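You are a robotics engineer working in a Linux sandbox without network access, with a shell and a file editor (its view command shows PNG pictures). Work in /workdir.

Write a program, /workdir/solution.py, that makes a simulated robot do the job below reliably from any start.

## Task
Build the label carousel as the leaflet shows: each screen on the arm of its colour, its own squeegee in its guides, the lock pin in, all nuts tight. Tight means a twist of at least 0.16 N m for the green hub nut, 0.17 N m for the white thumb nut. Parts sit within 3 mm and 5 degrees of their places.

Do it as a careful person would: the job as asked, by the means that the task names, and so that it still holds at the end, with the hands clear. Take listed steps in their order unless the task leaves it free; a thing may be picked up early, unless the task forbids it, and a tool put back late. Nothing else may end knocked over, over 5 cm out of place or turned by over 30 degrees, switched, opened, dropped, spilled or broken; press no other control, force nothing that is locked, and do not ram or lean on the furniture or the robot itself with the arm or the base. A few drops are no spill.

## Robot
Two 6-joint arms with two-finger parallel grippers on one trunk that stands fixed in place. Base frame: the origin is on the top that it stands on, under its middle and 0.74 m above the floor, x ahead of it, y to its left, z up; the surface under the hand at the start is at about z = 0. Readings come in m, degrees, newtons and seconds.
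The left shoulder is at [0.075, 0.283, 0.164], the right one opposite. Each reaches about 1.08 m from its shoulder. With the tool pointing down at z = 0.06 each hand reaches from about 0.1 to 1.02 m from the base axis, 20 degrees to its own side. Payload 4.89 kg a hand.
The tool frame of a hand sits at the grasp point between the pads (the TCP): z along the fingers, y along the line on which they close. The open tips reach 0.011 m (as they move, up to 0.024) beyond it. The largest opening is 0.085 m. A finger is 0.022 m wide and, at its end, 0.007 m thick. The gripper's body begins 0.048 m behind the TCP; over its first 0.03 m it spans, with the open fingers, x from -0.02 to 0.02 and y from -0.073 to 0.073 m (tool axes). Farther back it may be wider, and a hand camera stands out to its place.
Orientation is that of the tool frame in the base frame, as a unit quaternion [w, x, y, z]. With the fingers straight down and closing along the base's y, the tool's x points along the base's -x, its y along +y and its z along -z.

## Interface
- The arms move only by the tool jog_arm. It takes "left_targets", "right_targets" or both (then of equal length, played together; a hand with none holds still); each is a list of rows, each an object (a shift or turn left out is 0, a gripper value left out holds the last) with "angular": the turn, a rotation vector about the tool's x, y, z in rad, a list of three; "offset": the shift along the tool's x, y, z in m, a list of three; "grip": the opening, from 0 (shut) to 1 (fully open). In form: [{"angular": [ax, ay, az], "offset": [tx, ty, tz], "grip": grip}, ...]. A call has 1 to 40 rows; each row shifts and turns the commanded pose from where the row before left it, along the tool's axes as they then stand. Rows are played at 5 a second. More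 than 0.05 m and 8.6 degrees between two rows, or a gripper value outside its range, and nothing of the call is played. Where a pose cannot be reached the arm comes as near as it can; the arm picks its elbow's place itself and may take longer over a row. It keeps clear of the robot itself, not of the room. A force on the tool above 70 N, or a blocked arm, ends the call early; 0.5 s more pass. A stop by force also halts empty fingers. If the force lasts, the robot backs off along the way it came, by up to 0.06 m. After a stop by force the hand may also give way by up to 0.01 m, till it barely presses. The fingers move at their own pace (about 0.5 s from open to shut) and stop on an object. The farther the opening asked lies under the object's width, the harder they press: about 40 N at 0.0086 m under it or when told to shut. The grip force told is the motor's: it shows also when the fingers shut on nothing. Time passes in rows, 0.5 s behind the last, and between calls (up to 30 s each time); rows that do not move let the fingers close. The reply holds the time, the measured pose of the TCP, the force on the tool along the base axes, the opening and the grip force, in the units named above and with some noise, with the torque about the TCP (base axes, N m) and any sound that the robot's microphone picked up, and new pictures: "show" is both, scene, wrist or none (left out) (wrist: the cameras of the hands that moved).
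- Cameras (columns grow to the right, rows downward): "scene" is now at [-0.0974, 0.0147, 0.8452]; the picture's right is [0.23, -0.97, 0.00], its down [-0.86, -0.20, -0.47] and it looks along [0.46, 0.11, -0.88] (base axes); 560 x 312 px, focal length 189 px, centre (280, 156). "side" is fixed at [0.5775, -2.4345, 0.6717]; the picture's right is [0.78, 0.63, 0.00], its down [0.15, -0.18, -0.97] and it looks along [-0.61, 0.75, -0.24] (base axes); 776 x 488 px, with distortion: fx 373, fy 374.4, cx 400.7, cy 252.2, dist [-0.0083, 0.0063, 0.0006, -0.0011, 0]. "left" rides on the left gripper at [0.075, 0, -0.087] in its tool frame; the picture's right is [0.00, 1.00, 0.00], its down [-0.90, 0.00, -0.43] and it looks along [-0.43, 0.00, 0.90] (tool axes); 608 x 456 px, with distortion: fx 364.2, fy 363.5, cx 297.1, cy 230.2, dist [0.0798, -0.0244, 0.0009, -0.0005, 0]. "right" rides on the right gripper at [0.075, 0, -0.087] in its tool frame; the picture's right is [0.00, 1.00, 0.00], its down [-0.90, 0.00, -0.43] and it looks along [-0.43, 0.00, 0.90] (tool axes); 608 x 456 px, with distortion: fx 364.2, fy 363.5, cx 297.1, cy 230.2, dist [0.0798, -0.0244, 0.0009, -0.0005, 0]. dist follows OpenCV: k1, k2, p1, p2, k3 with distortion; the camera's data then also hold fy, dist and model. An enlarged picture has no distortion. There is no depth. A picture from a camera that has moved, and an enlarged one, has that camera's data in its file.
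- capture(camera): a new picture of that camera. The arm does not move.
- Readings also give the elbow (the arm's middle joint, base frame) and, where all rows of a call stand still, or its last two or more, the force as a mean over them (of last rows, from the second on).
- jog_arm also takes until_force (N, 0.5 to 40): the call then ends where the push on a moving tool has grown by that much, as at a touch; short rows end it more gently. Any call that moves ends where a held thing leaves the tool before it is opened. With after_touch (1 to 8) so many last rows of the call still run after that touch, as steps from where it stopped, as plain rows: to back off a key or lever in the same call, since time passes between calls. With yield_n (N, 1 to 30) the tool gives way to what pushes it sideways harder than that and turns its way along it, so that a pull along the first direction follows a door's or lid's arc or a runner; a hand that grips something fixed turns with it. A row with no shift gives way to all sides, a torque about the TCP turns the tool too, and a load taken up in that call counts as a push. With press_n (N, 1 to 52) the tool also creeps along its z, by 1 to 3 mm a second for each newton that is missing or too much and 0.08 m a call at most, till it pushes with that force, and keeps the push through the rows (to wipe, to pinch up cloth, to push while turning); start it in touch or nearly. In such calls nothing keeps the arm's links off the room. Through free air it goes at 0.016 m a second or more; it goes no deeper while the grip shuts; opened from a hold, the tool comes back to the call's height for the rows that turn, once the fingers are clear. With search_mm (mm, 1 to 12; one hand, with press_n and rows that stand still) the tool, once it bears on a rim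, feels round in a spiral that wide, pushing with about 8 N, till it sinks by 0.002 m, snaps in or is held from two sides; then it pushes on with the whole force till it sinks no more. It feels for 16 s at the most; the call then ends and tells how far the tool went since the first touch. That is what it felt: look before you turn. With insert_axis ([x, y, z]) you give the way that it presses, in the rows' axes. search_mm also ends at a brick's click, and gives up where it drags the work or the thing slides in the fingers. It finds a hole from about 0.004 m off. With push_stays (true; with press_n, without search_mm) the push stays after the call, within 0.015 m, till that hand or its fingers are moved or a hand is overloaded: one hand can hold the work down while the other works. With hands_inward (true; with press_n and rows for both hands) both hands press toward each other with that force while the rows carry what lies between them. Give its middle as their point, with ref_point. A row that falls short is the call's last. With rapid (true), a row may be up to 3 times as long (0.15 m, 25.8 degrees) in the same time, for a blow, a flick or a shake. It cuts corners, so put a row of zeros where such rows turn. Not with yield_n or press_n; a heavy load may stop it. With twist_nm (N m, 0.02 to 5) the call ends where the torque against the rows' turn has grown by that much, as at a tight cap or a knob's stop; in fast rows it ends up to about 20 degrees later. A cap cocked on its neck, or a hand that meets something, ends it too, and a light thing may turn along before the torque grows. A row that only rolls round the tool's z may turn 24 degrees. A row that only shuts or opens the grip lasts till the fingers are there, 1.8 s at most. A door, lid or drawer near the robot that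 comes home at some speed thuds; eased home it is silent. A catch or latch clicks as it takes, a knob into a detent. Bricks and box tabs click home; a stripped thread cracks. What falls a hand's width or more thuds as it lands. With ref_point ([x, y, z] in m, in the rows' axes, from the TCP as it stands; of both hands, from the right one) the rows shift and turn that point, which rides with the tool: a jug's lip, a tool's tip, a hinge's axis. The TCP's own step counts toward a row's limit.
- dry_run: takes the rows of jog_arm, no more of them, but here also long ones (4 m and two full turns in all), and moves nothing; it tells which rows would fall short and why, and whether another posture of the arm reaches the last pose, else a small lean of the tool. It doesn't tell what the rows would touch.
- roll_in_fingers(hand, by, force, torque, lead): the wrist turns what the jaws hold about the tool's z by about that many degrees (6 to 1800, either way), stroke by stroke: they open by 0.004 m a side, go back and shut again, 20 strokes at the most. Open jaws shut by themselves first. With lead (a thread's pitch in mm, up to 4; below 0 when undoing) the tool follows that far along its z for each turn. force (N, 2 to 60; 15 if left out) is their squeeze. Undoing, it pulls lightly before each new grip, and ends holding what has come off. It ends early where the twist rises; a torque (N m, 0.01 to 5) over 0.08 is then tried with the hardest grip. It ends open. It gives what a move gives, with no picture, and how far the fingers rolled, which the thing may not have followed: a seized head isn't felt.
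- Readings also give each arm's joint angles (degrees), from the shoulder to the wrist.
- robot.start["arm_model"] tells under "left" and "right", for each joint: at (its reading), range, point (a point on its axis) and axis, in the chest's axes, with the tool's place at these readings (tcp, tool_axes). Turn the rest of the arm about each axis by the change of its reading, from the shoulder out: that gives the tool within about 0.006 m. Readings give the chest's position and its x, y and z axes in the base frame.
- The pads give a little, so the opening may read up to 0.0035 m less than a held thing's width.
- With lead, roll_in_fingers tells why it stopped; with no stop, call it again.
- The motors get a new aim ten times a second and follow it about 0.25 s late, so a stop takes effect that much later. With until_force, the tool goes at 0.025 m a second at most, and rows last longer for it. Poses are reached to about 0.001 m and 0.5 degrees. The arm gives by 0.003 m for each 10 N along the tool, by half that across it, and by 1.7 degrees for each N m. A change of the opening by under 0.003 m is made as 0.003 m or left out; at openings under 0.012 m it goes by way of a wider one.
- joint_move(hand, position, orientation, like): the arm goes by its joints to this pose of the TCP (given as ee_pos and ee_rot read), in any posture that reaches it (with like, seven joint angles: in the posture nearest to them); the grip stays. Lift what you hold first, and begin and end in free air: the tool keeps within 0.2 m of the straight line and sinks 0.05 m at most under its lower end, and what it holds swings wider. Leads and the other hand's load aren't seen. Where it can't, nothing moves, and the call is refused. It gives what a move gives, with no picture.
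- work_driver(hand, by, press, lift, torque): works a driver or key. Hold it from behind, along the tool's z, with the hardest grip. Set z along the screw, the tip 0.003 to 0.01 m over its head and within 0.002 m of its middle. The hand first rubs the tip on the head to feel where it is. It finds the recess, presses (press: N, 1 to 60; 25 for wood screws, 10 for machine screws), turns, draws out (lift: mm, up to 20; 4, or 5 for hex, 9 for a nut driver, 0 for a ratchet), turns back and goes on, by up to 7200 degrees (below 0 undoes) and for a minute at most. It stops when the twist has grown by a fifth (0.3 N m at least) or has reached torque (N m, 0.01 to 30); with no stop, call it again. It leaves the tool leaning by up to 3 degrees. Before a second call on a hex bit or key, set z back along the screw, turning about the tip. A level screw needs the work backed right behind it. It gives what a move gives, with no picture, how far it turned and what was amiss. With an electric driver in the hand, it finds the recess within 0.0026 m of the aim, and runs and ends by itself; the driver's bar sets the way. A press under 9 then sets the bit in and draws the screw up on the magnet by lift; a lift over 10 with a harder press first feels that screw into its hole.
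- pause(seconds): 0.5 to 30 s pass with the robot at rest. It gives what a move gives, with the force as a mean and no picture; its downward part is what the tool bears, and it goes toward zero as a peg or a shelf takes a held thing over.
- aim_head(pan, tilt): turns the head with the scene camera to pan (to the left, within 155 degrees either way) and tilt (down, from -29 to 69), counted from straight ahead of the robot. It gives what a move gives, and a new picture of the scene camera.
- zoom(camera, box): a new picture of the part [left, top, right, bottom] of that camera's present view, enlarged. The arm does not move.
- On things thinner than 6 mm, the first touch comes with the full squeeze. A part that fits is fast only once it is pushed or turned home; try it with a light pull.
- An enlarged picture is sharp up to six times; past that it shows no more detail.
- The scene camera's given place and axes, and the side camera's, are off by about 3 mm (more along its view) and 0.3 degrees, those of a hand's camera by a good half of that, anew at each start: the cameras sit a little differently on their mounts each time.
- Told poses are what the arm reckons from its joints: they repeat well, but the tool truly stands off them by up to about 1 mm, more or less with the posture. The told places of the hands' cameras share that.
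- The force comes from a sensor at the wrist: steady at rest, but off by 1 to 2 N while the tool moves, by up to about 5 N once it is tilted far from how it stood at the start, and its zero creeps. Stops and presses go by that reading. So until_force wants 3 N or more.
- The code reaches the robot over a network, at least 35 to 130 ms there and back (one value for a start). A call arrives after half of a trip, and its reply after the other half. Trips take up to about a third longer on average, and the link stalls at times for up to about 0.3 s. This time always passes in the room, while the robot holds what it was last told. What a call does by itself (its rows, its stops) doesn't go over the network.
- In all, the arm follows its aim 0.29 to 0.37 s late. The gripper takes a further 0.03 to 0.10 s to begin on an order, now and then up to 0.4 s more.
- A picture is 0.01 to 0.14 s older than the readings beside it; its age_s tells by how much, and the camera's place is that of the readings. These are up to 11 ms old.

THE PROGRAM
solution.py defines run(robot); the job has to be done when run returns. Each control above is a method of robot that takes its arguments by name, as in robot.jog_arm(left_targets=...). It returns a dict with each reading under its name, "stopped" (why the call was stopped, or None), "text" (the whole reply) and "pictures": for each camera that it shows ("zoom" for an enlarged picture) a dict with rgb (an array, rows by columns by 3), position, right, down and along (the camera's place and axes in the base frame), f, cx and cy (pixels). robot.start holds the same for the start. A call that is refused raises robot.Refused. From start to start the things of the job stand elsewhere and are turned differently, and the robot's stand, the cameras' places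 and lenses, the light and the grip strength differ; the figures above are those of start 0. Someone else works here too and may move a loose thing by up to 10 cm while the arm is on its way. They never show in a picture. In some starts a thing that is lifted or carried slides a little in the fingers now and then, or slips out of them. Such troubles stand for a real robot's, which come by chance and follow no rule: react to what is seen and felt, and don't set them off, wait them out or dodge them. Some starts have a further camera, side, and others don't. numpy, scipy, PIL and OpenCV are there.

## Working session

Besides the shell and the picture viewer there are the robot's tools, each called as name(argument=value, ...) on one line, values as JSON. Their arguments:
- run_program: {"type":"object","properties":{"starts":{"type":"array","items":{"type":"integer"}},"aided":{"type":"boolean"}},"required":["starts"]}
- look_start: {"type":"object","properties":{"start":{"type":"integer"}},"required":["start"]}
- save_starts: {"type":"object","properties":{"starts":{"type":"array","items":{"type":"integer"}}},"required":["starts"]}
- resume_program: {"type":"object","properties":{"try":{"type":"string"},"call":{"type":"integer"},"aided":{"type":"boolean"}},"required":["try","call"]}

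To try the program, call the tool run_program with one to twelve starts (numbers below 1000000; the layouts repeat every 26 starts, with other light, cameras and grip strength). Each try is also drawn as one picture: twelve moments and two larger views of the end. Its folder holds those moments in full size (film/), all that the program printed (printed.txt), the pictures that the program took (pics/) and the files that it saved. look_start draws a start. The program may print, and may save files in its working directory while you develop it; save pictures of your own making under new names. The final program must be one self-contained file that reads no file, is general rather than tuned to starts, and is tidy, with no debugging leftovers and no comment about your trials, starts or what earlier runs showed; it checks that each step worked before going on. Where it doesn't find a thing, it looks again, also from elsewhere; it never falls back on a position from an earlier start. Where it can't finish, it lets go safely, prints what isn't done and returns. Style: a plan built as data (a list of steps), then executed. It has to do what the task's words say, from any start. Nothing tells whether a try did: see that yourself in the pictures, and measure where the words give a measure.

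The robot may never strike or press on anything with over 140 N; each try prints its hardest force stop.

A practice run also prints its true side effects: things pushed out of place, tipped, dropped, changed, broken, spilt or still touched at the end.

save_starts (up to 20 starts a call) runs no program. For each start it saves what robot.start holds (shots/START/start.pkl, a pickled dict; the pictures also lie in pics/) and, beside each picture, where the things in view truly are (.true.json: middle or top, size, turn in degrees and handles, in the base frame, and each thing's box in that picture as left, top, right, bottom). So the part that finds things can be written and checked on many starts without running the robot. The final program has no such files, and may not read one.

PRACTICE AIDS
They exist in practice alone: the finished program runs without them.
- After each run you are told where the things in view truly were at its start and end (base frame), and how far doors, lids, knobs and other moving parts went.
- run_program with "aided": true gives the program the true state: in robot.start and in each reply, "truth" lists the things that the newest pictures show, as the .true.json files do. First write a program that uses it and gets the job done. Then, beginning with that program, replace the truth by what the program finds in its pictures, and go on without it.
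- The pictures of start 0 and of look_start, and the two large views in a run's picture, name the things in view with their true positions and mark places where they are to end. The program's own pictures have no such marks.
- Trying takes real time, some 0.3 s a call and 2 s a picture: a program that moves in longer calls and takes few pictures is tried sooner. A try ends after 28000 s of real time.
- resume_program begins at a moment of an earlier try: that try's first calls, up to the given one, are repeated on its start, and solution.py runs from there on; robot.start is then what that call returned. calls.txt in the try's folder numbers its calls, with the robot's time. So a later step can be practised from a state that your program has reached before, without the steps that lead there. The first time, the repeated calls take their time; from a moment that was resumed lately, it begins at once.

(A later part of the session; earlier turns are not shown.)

```bash
cd /workdir; cat src/00_head* src/10_shapes* src/15_kit*
```

```text
"""Build the label carousel from its kit with two arms and their hand cameras.

Parts are described as a few boxes and cylinders.  The same description serves to
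find them in pictures, to measure them by their edges, and to plan moves round them.
The job itself is the list PLAN near the end of the file.
"""
import itertools
import re
from collections import Counter, namedtuple
from copy import copy
from dataclasses import dataclass
from functools import cache

import cv2
import numpy as np
from scipy import fft
from scipy.spatial.transform import Rotation

MM = 1e-3
DEG = np.pi / 180
UP = np.array([0.0, 0.0, 1.0])


class Trouble(Exception):
    """A step did not go as it should; it may be tried again."""


# ---------------------------------------------------------------- poses (4 x 4 matrices)

def shift(x=0.0, y=0.0, z=0.0):
    pose = np.eye(4)
    pose[:3, 3] = x, y, z
    return pose


def turn(axis, angle):
    """Rotation about the x, y or z axis."""
    i, j = {"x": (1, 2), "y": (2, 0), "z": (0, 1)}[axis]
    pose = np.eye(4)
    pose[i, i] = pose[j, j] = np.cos(angle)
    pose[j, i] = np.sin(angle)
    pose[i, j] = -pose[j, i]
    return pose


def flat(x, y, yaw=0.0, z=0.0):
    """Pose of something that stands level."""
    return shift(x, y, z) @ turn("z", yaw)


def twist(six):
    """Pose from a shift and a rotation vector."""
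    pose = shift(*six[:3])
    pose[:3, :3] = Rotation.from_rotvec(six[3:]).as_matrix()
    return pose


def untwist(pose):
    return np.r_[pose[:3, 3], Rotation.from_matrix(pose[:3, :3]).as_rotvec()]


def inverse(pose):
    back = np.eye(4)
    back[:3, :3] = pose[:3, :3].T
    back[:3, 3] = -pose[:3, :3].T @ pose[:3, 3]
    return back


def apply(pose, points):
    return np.asarray(points) @ pose[:3, :3].T + pose[:3, 3]


def yaw_of(pose):
    return np.arctan2(pose[1, 0], pose[0, 0])


def lean_of(pose):
    """Angle between a pose's z axis and the vertical, upward."""
    return np.arccos(np.clip(pose[2, 2], -1, 1))


def wrap(angle):
    return (angle + np.pi) % (2 * np.pi) - np.pi


def norm(vectors):
    return np.sqrt(np.einsum("...i,...i", vectors, vectors))


def unit(vectors):
    return vectors / np.maximum(norm(vectors), 1e-12)[..., None]


def raised(pose, height):
    return shift(z=height) @ pose


def apart(a, b):
    """Level distance between two poses."""
    return float(norm(a[:2, 3] - b[:2, 3]))


# ---------------------------------------------------------------- shapes

Solid = namedtuple("Solid", "round centre half colour trust")


def box(x0, x1, y0, y1, z0, z1, colour=None, trust=1.0):
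    """A box, in mm.  One without height is a mark on a face; trust weighs its edges."""
    low, high = np.array([x0, y0, z0]) * MM, np.array([x1, y1, z1]) * MM
    return Solid(False, (low + high) / 2, np.abs(high - low) / 2, colour, trust)


def disc(x, y, radius, z0, z1, colour=None, trust=1.0):
    """An upright cylinder, in mm.  One without height is a mark or the mouth of a hole."""
    centre = np.array([x, y, (z0 + z1) / 2]) * MM
    return Solid(True, centre, np.array([radius, radius, (z1 - z0) / 2]) * MM, colour, trust)


def quarter_turned(solid, quarters):
    """The solid after so many quarter turns about the z axis."""
    rotation = turn("z", quarters * np.pi / 2)[:3, :3].round()
    return solid._replace(centre=rotation @ solid.centre, half=np.abs(rotation @ solid.half))


def rim(solid, height, spacing):
    """Points, tangents and outward normals round a solid at one height."""
    if solid.round:
        count = max(20, int(2 * np.pi * solid.half[0] / spacing))
        angle = (np.arange(count) + 0.5) * 2 * np.pi / count
        out = np.c_[np.cos(angle), np.sin(angle), np.zeros(count)]
        points = out * solid.half[0]
    else:
        points, out = [], []
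        for i, sign in itertools.product((0, 1), (-1, 1)):
            count = max(2, int(2 * solid.half[1 - i] / spacing))
            side = np.zeros((count, 3))
            side[:, 1 - i] = ((np.arange(count) + 0.5) / count * 2 - 1) * solid.half[1 - i]
            side[:, i] = sign * solid.half[i]
            points.append(side)
            out.append(np.tile(np.eye(3)[i] * sign, (count, 1)))
        points, out = np.vstack(points), np.vstack(out)
    return points + [*solid.centre[:2], height], np.cross(UP, out), out


class Shape:
    """A rigid thing made of solids, in its own frame."""

    def __init__(self, solids, spacing=1.5 * MM):
        self.solids, self.spacing = solids, spacing
        self.bodies = [s for s in solids if s.half[2] > 0]
        self.centres = np.array([s.centre for s in self.bodies])
        self.halves = np.array([s.half for s in self.bodies])
        self.rounds = np.array([s.round for s in self.bodies])
        self.low = (self.centres - self.halves).min(0)
        self.high = (self.centres + self.halves).max(0)
        self.middle = (self.low + self.high) / 2
        self.radius = float(norm(self.high - self.middle))
        self.corners = np.array(list(itertools.product(*zip(self.low, self.high))))
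        self.surround = self.corners + 8 * MM * np.sign(self.corners - self.middle)  # with some room to spare
        self.paint = {}  # for each colour, points that show it
        for number, solid in enumerate(solids):
            if solid.colour:
                earlier = self.paint.get(solid.colour, np.zeros((0, 3)))
                self.paint[solid.colour] = np.vstack([earlier, self._open_face(solid, solids[number + 1:])])

    @staticmethod
    def _open_face(solid, others):
        """Points just under a solid's top, where none of the others stands on it."""
        grid = np.array(list(itertools.product(np.linspace(-0.9, 0.9, 11), np.linspace(-0.9, 0.9, 11), [1])))
        points = solid.centre + solid.half * (grid[norm(grid[:, :2]) < 0.92] if solid.round else grid)
        for other in others:
            if abs(other.centre[2] - other.half[2] - solid.centre[2] - solid.half[2]) < MM:
                gap = np.abs(points - other.centre)[:, :2] / (other.half[:2] + 0.4 * MM)
                points = points[(norm(gap) if other.round else gap.max(1)) > 1]
        return points - min(solid.half[2], 3 * MM) * UP

    @cache
    def skin(self, spacing):
        """Points along the bodies' rims that lie about so far apart, with the outer corners among them."""
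        corners = [s.centre + s.half * list(itertools.product((-1, 1), repeat=3)) for s in self.bodies if not s.round]
        rims = [rim(s, s.centre[2] + sign * s.half[2], spacing / 3)[0] for s in self.bodies for sign in (-1, 1)]
        points, kept = np.vstack(corners + rims), []
        points = points[np.argsort(-norm(points - self.middle))]
        while len(points):
            kept.append(points[0])
            points = points[norm(points - points[0]) > 0.7 * spacing]
        return np.array(kept)

    def distances(self, points):
        """Signed distance of each body (first axis) from each point."""
        column = (-1,) + (1,) * (np.ndim(points) - 1)
        x, y, z = (np.abs(points[..., i] - self.centres[:, i].reshape(column)) for i in range(3))
        x[self.rounds] = np.sqrt(x[self.rounds] ** 2 + y[self.rounds] ** 2)
        y[self.rounds] = -1.0
        x, y, z = (offset - half.reshape(column) for offset, half in zip((x, y, z), self.halves.T))
        outside = np.sqrt(np.maximum(x, 0) ** 2 + np.maximum(y, 0) ** 2 + np.maximum(z, 0) ** 2)
        return outside + np.minimum(np.maximum(np.maximum(x, y), z), 0)

    def distance(self, points):
        return self.distances(points).min(0)

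    def hides(self, eye, points, slack=0.3 * MM):
        """Which points lie behind or inside a body, seen from the eye."""
        start = eye - self.centres
        way = (points - eye)[:, None, :] + 1e-12
        half = self.halves - slack
        a, b = (-half - start) / way, (half - start) / way
        near, far = np.minimum(a, b), np.maximum(a, b)
        speed = (way[..., :2] ** 2).sum(-1)
        closest = -(way[..., :2] * start[:, :2]).sum(-1) / speed
        inside = closest ** 2 - ((start[:, :2] ** 2).sum(-1) - half[:, 0] ** 2) / speed
        chord = np.where(inside > 0, np.sqrt(np.abs(inside)), -1.0)
        enter = np.where(self.rounds, closest - chord, near[..., :2].max(-1))
        leave = np.where(self.rounds, closest + chord, far[..., :2].min(-1))
        enter, leave = np.maximum(enter, near[..., 2]), np.minimum(leave, far[..., 2])
        return ((enter < leave) & (enter < 1) & (leave > 0)).any(-1)

    def edges(self, eye):
        """Rows of point, tangent and trust for the edges seen from the eye."""
        rows, up = [], 1 if unit(eye - self.middle)[2] > -0.7 else -1
        for s in (s for s in self.solids if s.trust):
            bottom, top = s.centre[2] - up * s.half[2], s.centre[2] + up * s.half[2]
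            lines = [(*rim(s, top, self.spacing), s.trust)]
            if top != bottom:
                lines.append((*rim(s, bottom, self.spacing), s.trust * 0.3))
                lines += [(*line, s.trust * 0.7) for line in self._uprights(s, eye, bottom, top)]
            for points, tangents, out, trust in lines:
                free = ~self._buried(s, points + 0.3 * MM * (out - up * UP))
                rows.append(np.c_[points, tangents, np.full(len(points), trust)][free])
        rows = np.vstack(rows)
        return rows[~self.hides(eye, rows[:, :3])]

    def _uprights(self, solid, eye, bottom, top):
        """The vertical edges of a box, or the outline of a cylinder's wall."""
        if solid.round:
            toward = eye[:2] - solid.centre[:2]
            if norm(toward) < 1.5 * solid.half[0]:
                return
            bearing, spread = np.arctan2(*toward[::-1]), np.arccos(solid.half[0] / norm(toward))
            outs = [(np.cos(bearing + s), np.sin(bearing + s), 0) for s in (-spread, spread)]
        else:
            outs = [(x, y, 0) for x in (-1, 1) for y in (-1, 1)]
        count = max(2, int(abs(top - bottom) / self.spacing))
        heights = bottom + (np.arange(count) + 0.5) / count * (top - bottom)
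        for out in np.array(outs):
            foot = solid.centre * [1, 1, 0] + out * solid.half
            yield foot + heights[:, None] * UP, np.tile(UP, (count, 1)), out

    def _buried(self, solid, points):
        """Which points lie in another body of the solid's colour, so that no edge shows."""
        alike = np.array([b is not solid and b.colour == solid.colour for b in self.bodies])
        if solid.half[2] == 0 or not alike.any():
            return np.zeros(len(points), bool)
        return self.distances(points)[alike].min(0) < 0


# ---------------------------------------------------------------- the kit

# A place for the pads: its point on the resting part, the lowest the tips may go and the width (in mm),
# the hand's heading and its leans from the vertical (in degrees), and how much it is disliked.
Grip = namedtuple("Grip", "x y floor width heading leans cost", defaults=(0, (0, 12, 24, 36), 0.0))
SPARE = 1.0  # a grip that is disliked this much serves only to get a part out of an awkward place
# A way to lie on the bench: the part's pose over a level frame, the height at which it is searched for,
# how many turns look the same (0: all), where it can be gripped and, if the part cannot be mounted from
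# there, the rest into which it is turned next.
Rest = namedtuple("Rest", "pose level symmetry grips then", defaults=(None,))
Kind = namedtuple("Kind", "shape symmetry rests")  # a part is laid out in its first rest; it may fall into the others


def spare(x, y, floor, width, heading=0):
    return Grip(x, y, floor, width, heading, (0, 15, 30, 43, 55), SPARE)


def upright(solids, level, symmetry, grips, spacing=1.5):
    return Kind(Shape(solids, spacing * MM), symmetry, [Rest(np.eye(4), level * MM, symmetry, grips)])


def tipped(angle, height):
    """The pose of a part that is turned about its y axis (degrees), with its origin at a height (mm)."""
    return shift(z=height * MM) @ turn("y", angle * DEG)


def toppling(kind, pose, level, symmetry, grips):
    """The kind with a further rest, from which it is turned into its last one."""
    return kind._replace(rests=[*kind.rests, Rest(pose, level * MM, symmetry, grips, kind.rests[-1])])


def on_ledge(rest, height):
    return rest._replace(pose=raised(rest.pose, height), level=rest.level + height)


def washer(radius, colour):
    solids = [disc(0, 0, radius, 0, 8, colour), disc(0, 0, 6.4, 8, 8)]
    grips = [Grip(0, 0, 1.5, 2 * radius, 0, (0, 12, 24)), spare(0, 0, 1.5, 2 * radius)]
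    return upright(solids, 8, 0, grips, spacing=1)


def knurled_nut(radius, neck, insert, bore, colour):
    solids = [disc(0, 0, neck, 0, 5, colour, 0.3), disc(0, 0, radius - 0.3, 5, 14.1, colour, 0.3),
              disc(0, 0, insert, 15, 15, "brass", 2), disc(0, 0, bore, 15, 15, "dark", 2),
              disc(0, 0, insert, 0, 0, trust=2), disc(0, 0, bore, 0, 0, trust=2)]
    width = 2 * radius
    nut = upright(solids, 15, 0, [Grip(0, 0, 4.5, width), spare(0, 0, 2, width)], spacing=1)
    nut = toppling(nut, tipped(90, radius), radius + 4, 1, [spare(x, 0, radius - 10.5, width) for x in (10, 18)])
    return toppling(nut, tipped(180, 15), 13, 0, [spare(x, 0, 1.5, width) for x in (0, 18 - radius)])


def screen(colour):
    """A screen, with its origin where the spindle will be."""
    solids = [box(31, 78, -12, 12, 0, 16, colour), box(78, 87, -42, 42, 0, 16, "wood"),
              box(169, 178, -42, 42, 0, 16, "wood"), box(87, 169, -42, -33, 0, 16, "wood"),
              box(87, 169, 33, 42, 0, 16, "wood"), box(86, 170, -34, 34, 0, 2, trust=0),
              disc(40, 0, 3.35, 16, 16, trust=2), disc(60, 0, 3.35, 16, 16, trust=2)]
    solids += [box(x - 1.5, x + 1.5, side * 22, side * 33, 16, 27, trust=0.3)
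               for x in (153.2, 167.8) for side in (-1, 1)]
    grips = [Grip(x, 0, 3, 24, 0, cost=cost) for x, cost in ((63, 0), (55, 0.2), (46, 0.5))]
    grips += [spare(x, 0, 3, 24) for x in (42, 62)] + [spare(116, y, 5, 9) for y in (-37.5, 37.5)]
    grips += [spare(x, y, 5, 9, 90) for x, y in ((82.5, -28), (82.5, 28), (173.5, 0))]
    on_end = toppling(upright(solids, 16, 1, grips, spacing=2), tipped(90, 178), 100, 1, [spare(19, 0, 112, 24)])
    return toppling(on_end, tipped(185.5, 13), 27, 1, [spare(-x, 0, 4, 24) for x in (45, 63)])


def squeegee(colour):
    """A squeegee stands in its rack; one that has fallen lies on its face."""
    shape = Shape([box(-2, 2, -25, 25, 30, 44, colour, 0), box(-5, 5, -31.5, 31.5, 8, 54),
                   box(-2, 2, -31.5, 31.5, 0, 8, trust=0)])
    lying = Rest(shift(z=5 * MM) @ turn("y", np.pi / 2), 10 * MM, 1,
                 [Grip(40, 0, 1.5, 63, 0, (45, 54)), *(spare(x, 0, 1.5, 63) for x in (14, 30, 46)),
                  *(spare(27, y, 1.5, 54, 90) for y in (-22, 0, 22))])
    standing = Rest(np.eye(4), 54 * MM, 2, [Grip(0, 0, 33, 63), Grip(0, 0, 38, 10, 90, cost=0.9)])
    return Kind(shape, 2, [standing, lying])


COLOURS = ("yellow", "red", "blue", "black")  # the rotor's arms, a quarter turn apart
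LOCK = 25.5  # x and y of the lock pin's hole, in the rotor and in the base

BASE = upright(
    [box(-50, 172, -50, 50, 0, 9, "slate", 0.4), box(98, 158, -13, 13, 9, 45.5, "slate", 0.4),
     disc(0, 0, 15, 9, 46, "slate"), disc(0, 0, 6, 46, 79.5), disc(0, 0, 4, 79.5, 93, trust=0.5),
     disc(0, 0, 3, 94.5, 94.5), disc(LOCK, LOCK, 7, 9, 53, "slate"), disc(LOCK, LOCK, 3.4, 53, 53, trust=2),
     disc(108, 0, 3, 45.5, 53), disc(148, 0, 3, 45.5, 53)],
    9, 1, [Grip(110, 0, 20, 26, 0)], spacing=2)
ROTOR = upright(
    [disc(0, 0, 48, 0, 8, "metal", 0.4), disc(0, 0, 12, 8, 20, "metal"), disc(0, 0, 6.25, 20, 20, trust=2),
     disc(LOCK, LOCK, 3.45, 8, 8, "dark", 2)]
    + [quarter_turned(solid, k) for k, colour in enumerate(COLOURS) for solid in (
        box(30, 77, -15, 15, 0, 8, "metal"), box(15, 30, -9, 9, 8, 8, colour), box(66, 75, -13, 13, 8, 8, colour),
        disc(40, 0, 3, 8, 24, trust=0.4), disc(60, 0, 3, 8, 33, trust=0.4))],
    8, 1, [Grip(0, 0, 9.5, 23, 22.5 + 45 * k, (0, 12, 24)) for k in range(4)], spacing=2)
PLATEN = upright([box(-40, 40, -28, 28, 0, 12, "white"), disc(-20, 0, 3.5, 12, 12, trust=2),
                  disc(20, 0, 3.5, 12, 12, trust=2)],
                 12, 2, [Grip(0, 0, 2, 56), spare(0, 0, 2, 80, 90), *(spare(x, 0, 2, 56) for x in (-26, 0, 26))])
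PIN = Kind(
    Shape([disc(0, 0, 5, 4, 9, "orange", 0), disc(0, 0, 7, 0, 16, trust=0.5), disc(0, 0, 7, 0, 0, trust=1.5),
           disc(0, 0, 6, 16, 17, trust=0.5), disc(0, 0, 3, -17, 0, trust=0.6), disc(0, 0, 1.9, -19, -17, trust=0),
           disc(0, 0, 1.9, -19, -19)], MM),
    0, [Rest(shift(z=7 * MM) @ turn("y", -np.pi / 2), 7 * MM, 1,
             [Grip(-12, 0, 1.5, 14, 0, (0, 24, 45, 54)), *(spare(x, 0, 1.5, 14) for x in (-19, -9, 1)),
              *(spare(1, y, 1.5, 36, 90) for y in (-6, 0, 6))])])
PIN = toppling(PIN, tipped(-180, 17), 17, 0, [spare(x, 0, 1.5, 14) for x in (0, -10.5)])
KINDS = {"base": BASE, "rotor": ROTOR, "platen": PLATEN, "lock pin": PIN,
         "bearing ring": washer(16, "brass"), "collar": washer(13, "white"),
         "hub nut": knurled_nut(17, 9, 6.4, 4.25, "green"), "thumb nut": knurled_nut(12, 8, 5.4, 3.25, "white"),
         **{f"{colour} screen": screen(colour) for colour in COLOURS},
         **{f"{colour} squeegee": squeegee(colour) for colour in COLOURS}}

SCREENS = [KINDS[f"{colour} screen"].shape for colour in COLOURS]
STENCIL = np.array(list(itertools.product(range(100, 149, 3), range(-24, 25, 4), [1]))) * MM  # on a screen's mesh

# The work place, in the frame of the squeegee rack, which is screwed to the bench.
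SLOTS = (-51, -17, 17, 51)
RACK = upright([box(x - 5, x + 5, -31.5, 31.5, 28, 60, colour)
                for x, colour in zip(SLOTS, ("red", "black", "yellow", "blue"))], 60, 1, [])
BENCH = (-557 * MM, 290 * MM), (-200 * MM, 600 * MM)  # x and y range in which parts can lie
MAT = (-430 * MM, 90 * MM), (-60 * MM, 540 * MM)  # and in which they may be laid down
TABLE = Shape([box(-1500, 1500, -1500, 1500, -100, 0)])
CLUTTER = Shape([box(-1500, 1500, -1500, 1500, -100, 40)])  # loose parts anywhere stay below this
WALLS = Shape([box(-1500, 500, 617, 900, -100, 1500), box(303, 600, -1500, 900, -100, 1500),
               box(-305, -205, 596, 620, 400, 505)])  # left wall, front wall, light switch
FIXTURES = [Shape([solid]) for solid in (
    box(-72, 72, -36, 36, 0, 28),  # the rack
    box(-126, -74, 374, 398, 0, 18),  # the pin's stand
    box(-161, -7, -198, -55, 0, 30),  # the neighbouring kit: tubes, starters, feet, box
    box(-220, -166, -600, -192, 0, 60), box(-274, -250, -600, -178, 0, 28), box(-145, 45, -750, -218, 0, 60))]
LEAFLET = Shape([box(152 * k / 10, 192, -210, 210, 0, 26.5 * (k + 1)) for k in range(10)])
LEAFLET_STAND, OTHER_LEAFLET = flat(94 * MM, 279 * MM), flat(94 * MM, -376 * MM)  # this kit's one stands loose
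PAGE, PAGE_SLOPE = Shape([box(0, 300, -210, 210, -1, 0)], 4 * MM), turn("y", -60 * DEG)
```

```bash
cd /workdir; cat src/20_arm* src/30_vision*
```

```text
# ---------------------------------------------------------------- the arms' geometry

UPPER_ARM, FOREARM, SHOULDER_SIDE, WRIST_SIDE, WRIST_OUT, TOOL = 0.425, 0.392, 0.138, 0.134, 0.1, 0.242
FULL_OPENING = 0.085
# An arm is a row of capsules: three for the shoulder and upper arm, two for the elbow, three for the forearm and
# three for the wrist.  Each has a radius, and is covered by so many balls.  The hand comes after them.
LINK_RADII = np.array([72, 83, 50, 91, 65, 65, 42, 64, 42, 42, 42]) * MM
LINK_BALLS = [(link, t) for link, count in enumerate((4, 3, 12, 2, 3, 3, 11, 3, 6, 6, 7))
              for t in np.linspace(0, 1, count)]
ELBOW, FOREARMS, WRIST, HAND = 3, 5, 8, 11
FEET, FOOT_RADIUS = np.array([[0.06, -0.42], [0.06, 0.42]]), 0.103
ROBOT_FRAME = [
    *(Shape([disc(x, y, 76, 0, 246), disc(x, y, 95, 23, 87), disc(x, y, FOOT_RADIUS / MM, 33, 74)])
      for x, y in FEET / MM),
    Shape([disc(0, 0, 52, 0, 90), box(-120, 76, -29, 29, 78, 108)]),  # the trunk
    Shape([disc(-13 * k, 0, 28, 108 + 55 * k, 165 + 55 * k) for k in range(12)]  # the slanting mast with the head
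          + [box(-190, -50, -70, 70, 770, 920)])]
PARKING = {"left": np.array([80, -3, 24, 21, 90, 0]) * DEG, "right": np.array([-20, -5, 80, 75, 90, -20]) * DEG}
POINTING_DOWN = turn("y", np.pi)
CAMERA = shift(0.075, 0, -0.087) @ turn("y", -25.5 * DEG) @ turn("z", np.pi / 2)  # in the tool's frame


def tip_reach(opening):
    """How far the finger tips reach beyond the TCP; they swing forward as they shut."""
    return np.sqrt(0.0575 ** 2 - (opening / 2 - 0.0055) ** 2) - 0.0333


def finger_shape(opening):
    """The fingers as they block the hand camera's view, in the tool's frame."""
    w, tip = opening / 2 / MM, tip_reach(opening) / MM
    return Shape([box(-x, x, side * (w + y0), side * (w + y1), tip - z0, tip - z1) for side in (-1, 1)
                  for x, y0, y1, z0, z1 in ((12.2, -1.2, 8.5, 39, -1.2), (9, 7, 15, 45, 5), (16, -1, 35, 60, 38))])


def hand_balls(opening):
    """Rows of centre, radius and wanted clearance that cover the hand, in the tool's frame."""
    opening = min(opening, FULL_OPENING)
    w, tip = opening / 2 / MM, tip_reach(opening) / MM
    half = [(x, w + 3.5, tip - z, 3.7, 0.6) for x in (-7.5, -2.5, 2.5, 7.5) for z in (4, 9, 15, 21, 27, 33)]
    half += [(x, w + y, tip, 0, 0.6) for x in (-11, 0, 11) for y in (0, 7)]
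    half += [(x, w + 10, tip - z, 3.8, 1) for x in (-4, 4) for z in range(10, 41, 6)]
    half += [(x, w + y, tip - 49, 9, 3) for x in (-6, 6) for y in (7, 16, 25)]
    half += [(x, w + 25 + t * (36 - w), tip - 49 - t * (tip + 30), 13, 4) for x in (-7, 7) for t in (0.3, 0.65, 1)]
    half += [(0, 20, -68, 22, 4), (0, 30, -88, 22, 4), (-43, 8, -91, 17, 4), (-43, 8, -110, 17, 4)]
    rows = half + [(x, -y, z, r, c) for x, y, z, r, c in half]
    rows += [(0, 0, -118, 42, 4), (0, 0, -145, 40, 4), (52, 0, -115, 10, 4), (82, 0, -99, 24, 4)]
    return np.array(rows) * MM


def load_balls(shape, pose):
    """The same for a thing that is held at the given pose in the tool's frame."""
    points = apply(pose, shape.skin(np.clip(shape.radius / 4, 6 * MM, 16 * MM)))
    return np.c_[points, np.tile([0, -0.5 * MM], (len(points), 1))]


def segment_distances(points, ends):
    """Distances (poses, segments, points) from points (poses, points, 3) to segments (poses, segments, 2, 3)."""
    start, way = ends[:, :, 0], ends[:, :, 1] - ends[:, :, 0]
    columns, length = points.transpose(0, 2, 1), norm(way)[..., None]
    along = (way @ columns - (way * start).sum(-1)[..., None]) / length
    squared = norm(points)[:, None] ** 2 - 2 * start @ columns + norm(start)[..., None] ** 2
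    return np.sqrt(np.abs(squared - along ** 2 + (along - np.clip(along, 0, length)) ** 2))


class Chain:
    """Kinematics of one arm, elbow up and wrist outward.  The right arm mirrors the left."""

    def __init__(self, model, chest):
        foot = np.add(model["point"][0], chest)
        self.mirror = np.array([1.0, np.sign(foot[1]), 1.0])
        self.foot = foot * self.mirror
        self.low, self.high = np.delete(model["range"], 2, axis=0).T * DEG + [[4 * DEG], [-4 * DEG]]
        self.low[[2, 4]] = 14 * DEG, 20 * DEG  # keep away from the stretched elbow and wrist
        self.high[4] = 160 * DEG
        self.refused = []  # postures that the robot has said it cannot take

    @staticmethod
    def _plane(heading):
        c, s, zero = np.cos(heading), np.sin(heading), np.zeros_like(heading)
        return np.stack([c, s, zero], -1), np.stack([-s, c, zero], -1)

    def forward(self, joints):
        """The capsules' end points (n, 11, 2, 3) and the tool's poses (n, 4, 4)."""
        q = np.atleast_2d(joints).T[..., None]
        out, side = self._plane(-q[0, :, 0])
        upper, fore, pitch = (np.sin(a) * out + np.cos(a) * UP for a in (q[1], q[1] + q[2], q[1] + q[2] - q[3]))
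        ahead = np.cross(side, pitch)
        shoulder = self.foot - SHOULDER_SIDE * side
        elbow = shoulder + UPPER_ARM * upper
        bend = elbow + 0.131 * side
        wrist = bend + FOREARM * fore
        knuckle = wrist - 0.127 * side
        centre = knuckle + WRIST_OUT * ahead
        z = -np.sin(q[4]) * pitch - np.cos(q[4]) * side
        x = -np.cos(q[5]) * ahead + np.sin(q[5]) * np.cross(z, ahead)
        links = np.stack([self.foot - 0.04 * side, shoulder, shoulder - 0.005 * upper, shoulder + 0.045 * upper,
                          shoulder + 0.08 * upper, elbow - 0.08 * upper,
                          elbow - 0.034 * upper - 0.012 * side, elbow - 0.032 * upper - 0.012 * side,
                          elbow, bend - 0.008 * side, bend - 0.008 * side, bend - 0.008 * side + 0.065 * fore,
                          bend + 0.08 * fore, wrist - 0.08 * fore, wrist - 0.065 * fore, wrist, wrist, knuckle,
                          knuckle - 0.02 * ahead, centre, centre - 0.02 * z, centre + 0.09 * z], 1)
        tools = np.tile(np.eye(4), (len(z), 1, 1))
        x, z = x * self.mirror, z * self.mirror
        tools[:, :3] = np.stack([x, np.cross(z, x), z, centre * self.mirror + TOOL * z], -1)
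        return (links * self.mirror).reshape(len(z), -1, 2, 3), tools

    def solve(self, tools):
        """Joint angles (n, 6) for tool poses; not a number where there are none."""
        tools = np.reshape(tools, (-1, 4, 4))
        x, z = tools[:, :3, 0] * self.mirror, tools[:, :3, 2] * self.mirror
        centre = tools[:, :3, 3] * self.mirror - TOOL * z - self.foot
        with np.errstate(invalid="ignore"):
            heading = np.arctan2(centre[:, 1], centre[:, 0]) + np.arcsin(WRIST_SIDE / norm(centre[:, :2]))
            out, side = self._plane(heading)
            pitch = np.arctan2(-(z * out).sum(1), -z[:, 2])
            ahead = np.cos(pitch)[:, None] * out - np.sin(pitch)[:, None] * UP
            wrist = centre - WRIST_OUT * ahead
            r, h = (wrist * out).sum(1), wrist[:, 2]
            elbow = np.arccos((r * r + h * h - UPPER_ARM ** 2 - FOREARM ** 2) / (2 * UPPER_ARM * FOREARM))
            lift = np.arctan2(r, h) - np.arctan2(FOREARM * np.sin(elbow), UPPER_ARM + FOREARM * np.cos(elbow))
            swing = np.arccos(-(z * side).sum(1))
        roll = np.arctan2((np.cross(ahead, x) * z).sum(1), -(ahead * x).sum(1))
        return np.c_[-wrap(heading), lift, elbow, lift + elbow - pitch, swing, roll]

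    def margin(self, joints):
        """By what angle postures lie within the joints' ranges, with the wrist well ahead of the foot."""
        q = np.atleast_2d(joints)
        ahead = (UPPER_ARM * np.sin(q[:, 1]) + FOREARM * np.sin(q[:, 1] + q[:, 2])
                 + WRIST_OUT * np.cos(q[:, 1] + q[:, 2] - q[:, 3]))
        refused = [np.abs((q - posture) * [1, 1, 1, 0.6, 0.6, 0.2]).max(1) - 5 * DEG for posture in self.refused]
        return np.column_stack([q - self.low, self.high - q, (ahead - 0.06) / UPPER_ARM, *refused]).min(1)


# ---------------------------------------------------------------- clearance and paths

PLENTY = 0.04  # clearance beyond which nothing is measured
LINK_CLEARANCE = 8 * MM


class Space:
    """Where one arm can go, with a given hand, among (shape, pose) obstacles and the other arm."""

    def __init__(self, chain, hand, obstacles, other_arm):
        self.chain, self.hand, self.other_arm = chain, hand, other_arm
        self.obstacles = [(shape, inverse(pose), apply(pose, shape.corners)) for shape, pose in obstacles]
        self.link, self.along = (np.array(column) for column in zip(*LINK_BALLS))
        self.radii = np.r_[LINK_RADII[self.link] + LINK_CLEARANCE, hand[:, 3] + hand[:, 4]]
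        # The shoulder swings low over the bench, and cannot get past a tall thing there.
        self.swings = np.linspace(PARKING["left"][0], -np.pi, 66)
        shoulders = chain.forward(np.c_[self.swings, np.zeros((66, 5))])[0][:, 1, 0]
        gaps = [shape.distance(apply(back, shoulders)) for shape, back, corners in self.obstacles
                if 0.065 < corners[:, 2].max() < 0.15 and shape not in (*ROBOT_FRAME, CLUTTER)]
        gaps = np.min([*gaps, np.ones(66)], axis=0) - LINK_RADII[1] - LINK_CLEARANCE / 2
        self.passage = np.minimum.accumulate(gaps)

    def clearance(self, joints, berth=0.0):
        """Clearance to spare in each posture; the hand keeps a further berth from everything."""
        joints = np.atleast_2d(joints)
        passage = np.interp(-joints[:, 0], -self.swings, self.passage)
        spare = np.nan_to_num(np.minimum(self.chain.margin(joints) * UPPER_ARM, passage), nan=-1.0)
        allowed = np.flatnonzero(spare > -PLENTY)
        for first in range(0, len(allowed), 100):
            batch = allowed[first:first + 100]
            spare[batch] = np.minimum(spare[batch], self._clearance(joints[batch], berth))
        return spare

    def _clearance(self, joints, berth):
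        links, tools = self.chain.forward(joints)
        t = self.along[:, None]
        points = np.concatenate([links[:, self.link, 0] * (1 - t) + links[:, self.link, 1] * t,
                                 self.hand[:, :3] @ tools[:, :3, :3].transpose(0, 2, 1) + tools[:, None, :3, 3]], 1)
        link = np.r_[self.link, np.full(len(self.hand), HAND)]
        radii = self.radii + berth * (link == HAND)
        spare = np.full(points.shape[:2], PLENTY)
        centres = np.ascontiguousarray(np.moveaxis(points, 2, 0))
        low, high = centres - radii - PLENTY, centres + radii + PLENTY
        for shape, back, corners in self.obstacles:
            near = (link >= ELBOW) | (shape not in (*ROBOT_FRAME, CLUTTER))
            for axis in range(3):
                near = near & (low[axis] < corners[:, axis].max()) & (high[axis] > corners[:, axis].min())
            if near.any():
                gaps = shape.distance(apply(back, points[near])) - np.broadcast_to(radii, near.shape)[near]
                spare[near] = np.minimum(spare[near], gaps)
        ends, thickness = self.other_arm
        for first, others, sizes in ((0, ends[None], thickness + 15 * MM),
                                     (WRIST + 1, links[:, :FOREARMS], LINK_RADII[:FOREARMS]),
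                                     (HAND, links[:, FOREARMS:WRIST], LINK_RADII[FOREARMS:WRIST] - 4 * MM)):
            chosen = link >= first
            gaps = (segment_distances(points[:, chosen], others) - sizes[:, None]).min(1) - self.radii[chosen]
            spare[:, chosen] = np.minimum(spare[:, chosen], gaps - 6 * MM * (link[chosen] == HAND))
        return spare.min(1)

    def clear_lines(self, starts, ends, count, least=0.0):
        """Which straight moves of the tool keep more than the least clearance at so many points."""
        starts, ends = np.broadcast_arrays(np.reshape(starts, (-1, 4, 4)), np.reshape(ends, (-1, 4, 4)))
        first = self.chain.solve(starts)
        clear = self.clearance(first) > least
        for t in np.linspace(1, 0, count, endpoint=False):
            if clear.any():
                joints = self.chain.solve(starts[clear] * (1 - t) + ends[clear] * t)
                clear[clear] = (np.abs(joints - first[clear]).max(1) < 70 * DEG) & (self.clearance(joints) > least)
        return clear


class Roadmap:
    """Ways through a space on which the hand keeps a berth, and the clearance stays over the least."""

    def __init__(self, space, berth, least=0.0):
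        self.space, self.berth, self.least = space, berth, least

    def passable(self, a, b):
        """Whether the joints can go straight from a to b."""
        count = int(np.abs((b - a) * [1, 1, 1, 0.6, 0.6, 0.3]).max() / (0.35 * DEG + 2 * self.berth)) + 2
        between = np.linspace(a, b, count)
        return all((self.space.clearance(part, self.berth) > self.least).all() for part in (between[2::5], between))

    def path(self, start, goal):
        """Postures that lead from start to goal by straight moves of the joints, or None."""
        if self.passable(start, goal):
            return [start, goal]
        random = np.random.default_rng(0)
        trees = [[(start, None)], [(goal, None)]]
        low = np.maximum(np.minimum(start, goal) - 50 * DEG, self.space.chain.low)
        high = np.minimum(np.maximum(start, goal) + 50 * DEG, self.space.chain.high)
        for attempt in range(400):
            here, there = trees[attempt % 2], trees[1 - attempt % 2]
            aim = random.uniform(low, high)
            if not self._grow(here, aim, 1):
                continue
            if self._grow(there, here[-1][0], 20) and np.allclose(there[-1][0], here[-1][0]):
                return self._shorten(self._branch(trees[0])[::-1] + self._branch(trees[1])[1:])
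        return None

    def _grow(self, tree, aim, strides):
        """Extend a search tree from its nearest node toward aim; tell whether it grew."""
        node, size = int(np.argmin([norm(q - aim) for q, _ in tree])), len(tree)
        for _ in range(strides):
            q = tree[node][0]
            further = q + (aim - q) * min(1.0, 30 * DEG / max(norm(aim - q), 1e-9))
            if not self.passable(q, further):
                break
            tree.append((further, node))
            node = len(tree) - 1
            if np.allclose(further, aim):
                break
        return len(tree) > size

    @staticmethod
    def _branch(tree):
        postures, node = [], len(tree) - 1
        while node is not None:
            posture, node = tree[node]
            postures.append(posture)
        return postures

    def _shorten(self, postures):
        kept, i = [postures[0]], 0
        while i < len(postures) - 1:
            i = next(j for j in range(len(postures) - 1, i, -1)
                     if j == i + 1 or self.passable(postures[i], postures[j]))
            kept.append(postures[i])
        return kept


# ---------------------------------------------------------------- measuring by edges

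class View:
    """A picture without distortion and the pose of the camera that took it."""

    def __init__(self, picture, mount=np.eye(4)):
        self.rgb, self.f = picture["rgb"], picture["f"]
        self.centre = np.array([picture["cx"], picture["cy"]], float)
        self.size = np.array(self.rgb.shape[1::-1])
        self.told = shift(*picture["position"])
        axes = np.c_[picture["right"], picture["down"], picture["along"]]
        self.told[:3, :3] = Rotation.from_matrix(axes).as_matrix()
        self.pose = self.told @ mount
        self.tone = cv2.GaussianBlur(np.sqrt(self.rgb.astype(np.float32) / 255 + 0.02), (0, 0), 0.8)
        self.blockers = []

    @property
    def eye(self):
        return self.pose[:3, 3]

    def project(self, points):
        """Pixels and depths of points."""
        local = apply(inverse(self.pose), points)
        depth = np.maximum(local[..., 2], 1e-3)
        return local[..., :2] / depth[..., None] * self.f + self.centre, depth

    def sample(self, image, pixels):
        pixels = pixels.astype(np.float32)
        return cv2.remap(image, pixels[..., 0], pixels[..., 1], cv2.INTER_LINEAR,
                         borderMode=cv2.BORDER_REPLICATE)

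    def sees(self, points, others=(), border=4):
        """Which points are in the picture and hidden by none of the (shape, pose) others."""
        pixels, _ = self.project(points)
        seen = ((pixels > border) & (pixels < self.size - 1 - border)).all(-1)
        for shape, pose in (*self.blockers, *others):
            if seen.any():
                back = inverse(pose)
                seen[seen] = ~shape.hides(apply(back, self.eye), apply(back, points[seen]))
        return seen


Matches = namedtuple("Matches", "points normals gaps weights trust whole pixel")


def match_edges(view, shape, pose, reach, others=()):
    """Look across each visible edge of the shape, up to reach, for the edge in the picture.

    Each match says how far (gaps) a model point is from the found edge, along a normal.
    """
    rows = shape.edges(apply(inverse(pose), view.eye))
    points, tangents = apply(pose, rows[:, :3]), rows[:, 3:6] @ pose[:3, :3].T
    rays = unit(points - view.eye)
    normals = np.cross(rays, tangents)
    keep = (norm(normals) > 0.25) & view.sees(points, others)
    if keep.sum() < 8:
        return None
    points, normals, rays = points[keep], unit(normals[keep]), rays[keep]
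    pixel = float(np.median(view.project(points)[1])) / view.f
    step = max(0.5 * pixel, reach / 25)
    count = int(np.ceil(max(reach, 2 * pixel) / step))
    across = np.arange(-count - 2, count + 3) * step
    along = np.cross(normals, rays) * max(pixel, 0.25 * MM)
    profile = sum(view.sample(view.tone, view.project(
        (points + k * along)[:, None] + across[:, None] * normals[:, None])[0]) for k in (-1, 0, 1)) / 3
    slope = norm(profile[:, 2:] - profile[:, :-2]) * pixel / (2 * step)
    left, middle, right = slope[:, :-2], slope[:, 1:-1], slope[:, 2:]
    places = across[2:-2]
    merit = np.where((middle >= left) & (middle > right), np.sqrt(middle), 0)
    best = (merit * np.exp(-(places / (count * step)) ** 2)).argmax(1)
    left, middle, right, merit = (a[np.arange(len(best)), best] for a in (left, middle, right, merit))
    bend = np.minimum(left - 2 * middle + right, -1e-9)
    gaps = places[best] + step * np.clip(0.5 * (left - right) / bend, -0.5, 0.5)
    weights = np.clip((merit ** 2 - 0.004) / 0.016, 0, 1)
    return Matches(points, normals, gaps, weights, rows[keep, 6], rows[:, 6].sum(), pixel)


def inliers(matches, width):
    """Robust weights: one for a match that fits, zero beyond the width."""
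    width = max(width, 1.5 * matches.pixel)
    return matches.weights * np.clip(1 - (matches.gaps / width) ** 2, 0, 1) ** 2


def leverage(matches, frame):
    """How the gaps close under a small twist of the given frame."""
    arms = np.cross(matches.points - frame[:3, 3], matches.normals)
    return np.c_[matches.normals @ frame[:3, :3], arms @ frame[:3, :3]]


# How much of a shape's edges the pictures confirm: of those in sight (score), in all (count), of its outline (share).
Fit = namedtuple("Fit", "pose score count share")
STANDING = np.array([10 * MM, 10 * MM, 0.3 * MM, 0.15 * DEG, 0.15 * DEG, 15 * DEG])  # how far a pose may be off


def narrowing(reach):
    """Search widths for the rounds of a fit."""
    return np.geomspace(reach, 0.5 * MM, 8)


def add_evidence(normal, matches, jacobian, reach):
    """Add a picture's matches to the normal equations, kept as one wide matrix."""
    weights = inliers(matches, 1.5 * reach) * matches.trust / max(0.7 * MM, 2 * matches.pixel) ** 2
    normal += (jacobian * weights[:, None]).T @ np.c_[jacobian, matches.gaps]


def agreement(views, shape, pose, others=()):
    found = [m for m in (match_edges(view, shape, pose, MM, others) for view in views) if m]
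    if not found:
        return Fit(pose, 0.0, 0.0, 0.0)
    count = sum(inliers(m, max(0.8 * MM, 2 * m.pixel)) @ m.trust for m in found)
    return Fit(pose, count / sum(m.trust.sum() for m in found), count, count / sum(m.whole for m in found))


def fit(views, shape, pose, reach=3 * MM, spread=STANDING, frame=None, others=()):
    """Move a shape until its edges meet those in the pictures; it may twist by about spread in the frame."""
    frame = shift(*apply(pose, shape.middle)) if frame is None else frame
    within, moved = inverse(frame) @ pose, np.zeros(6)
    for width in narrowing(reach):
        normal = np.c_[np.diag(spread ** -2), -moved * spread ** -2]
        for view in views:
            matches = match_edges(view, shape, frame @ twist(moved) @ within, width, others)
            if matches:
                add_evidence(normal, matches, leverage(matches, frame @ twist(moved)), width)
        moved += np.linalg.solve(normal[:, :6], normal[:, 6])
    return agreement(views, shape, frame @ twist(moved) @ within, others)


def best_fit(views, shape, pose, spread=STANDING, frame=None, others=()):
    """Fit a shape from its supposed pose and, while the match is poor, from poses round that."""
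    frame = shift(*apply(pose, shape.middle)) if frame is None else frame
    best = fit(views, shape, pose, 2.5 * MM, spread, frame, others)
    steps = np.r_[[4 * MM] * 3, [min(3.5 * MM / shape.radius, 12 * DEG)] * 3]
    for times, axis in itertools.product((1, -1, 2, -2, 3, -3), range(6)):
        if best.score > 0.8:
            break
        if abs(times) * steps[axis] < 2.5 * spread[axis]:
            start = frame @ twist(np.eye(6)[axis] * times * steps) @ inverse(frame) @ pose
            found = fit(views, shape, start, 2.5 * MM, spread, frame, others)
            if found.score > best.score + 0.02 and found.count > best.count:
                best = found
    return best


def calibrate(views, shape, pose):
    """From views of one standing thing, find how the camera truly sits on its mount."""
    alone = [best_fit([view], shape, pose, np.r_[STANDING[:2], 3 * MM, STANDING[3:]]) for view in views]
    rows = [np.c_[-view.told[:3, :3], np.eye(3, 2), (found.pose - pose)[:3, 3]] * found.score ** 4
            for view, found in zip(views, alone)]
    rows = np.vstack([*rows, 0.05 * np.eye(5, 6)])
    guess = np.linalg.lstsq(rows[:, :5], rows[:, 5], rcond=None)[0]  # the shifts of the camera and of the thing
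    pose = shift(*guess[3:]) @ pose
    spread, moved = np.r_[[2 * MM] * 3, [0.25 * DEG] * 3, STANDING], np.r_[guess[:3], np.zeros(9)]
    for width in np.repeat(narrowing(3 * MM), 2):
        normal = np.c_[np.diag(spread ** -2), -moved * spread ** -2]
        frame = pose @ twist(moved[6:])
        for view in views:
            view.pose = view.told @ twist(moved[:6])
            matches = match_edges(view, shape, frame, width)
            if matches:
                add_evidence(normal, matches, np.c_[-leverage(matches, view.pose), leverage(matches, frame)], width)
        moved += np.linalg.solve(normal[:, :12], normal[:, 12])
    return twist(moved[:6]), agreement(views, shape, pose @ twist(moved[6:]))
```

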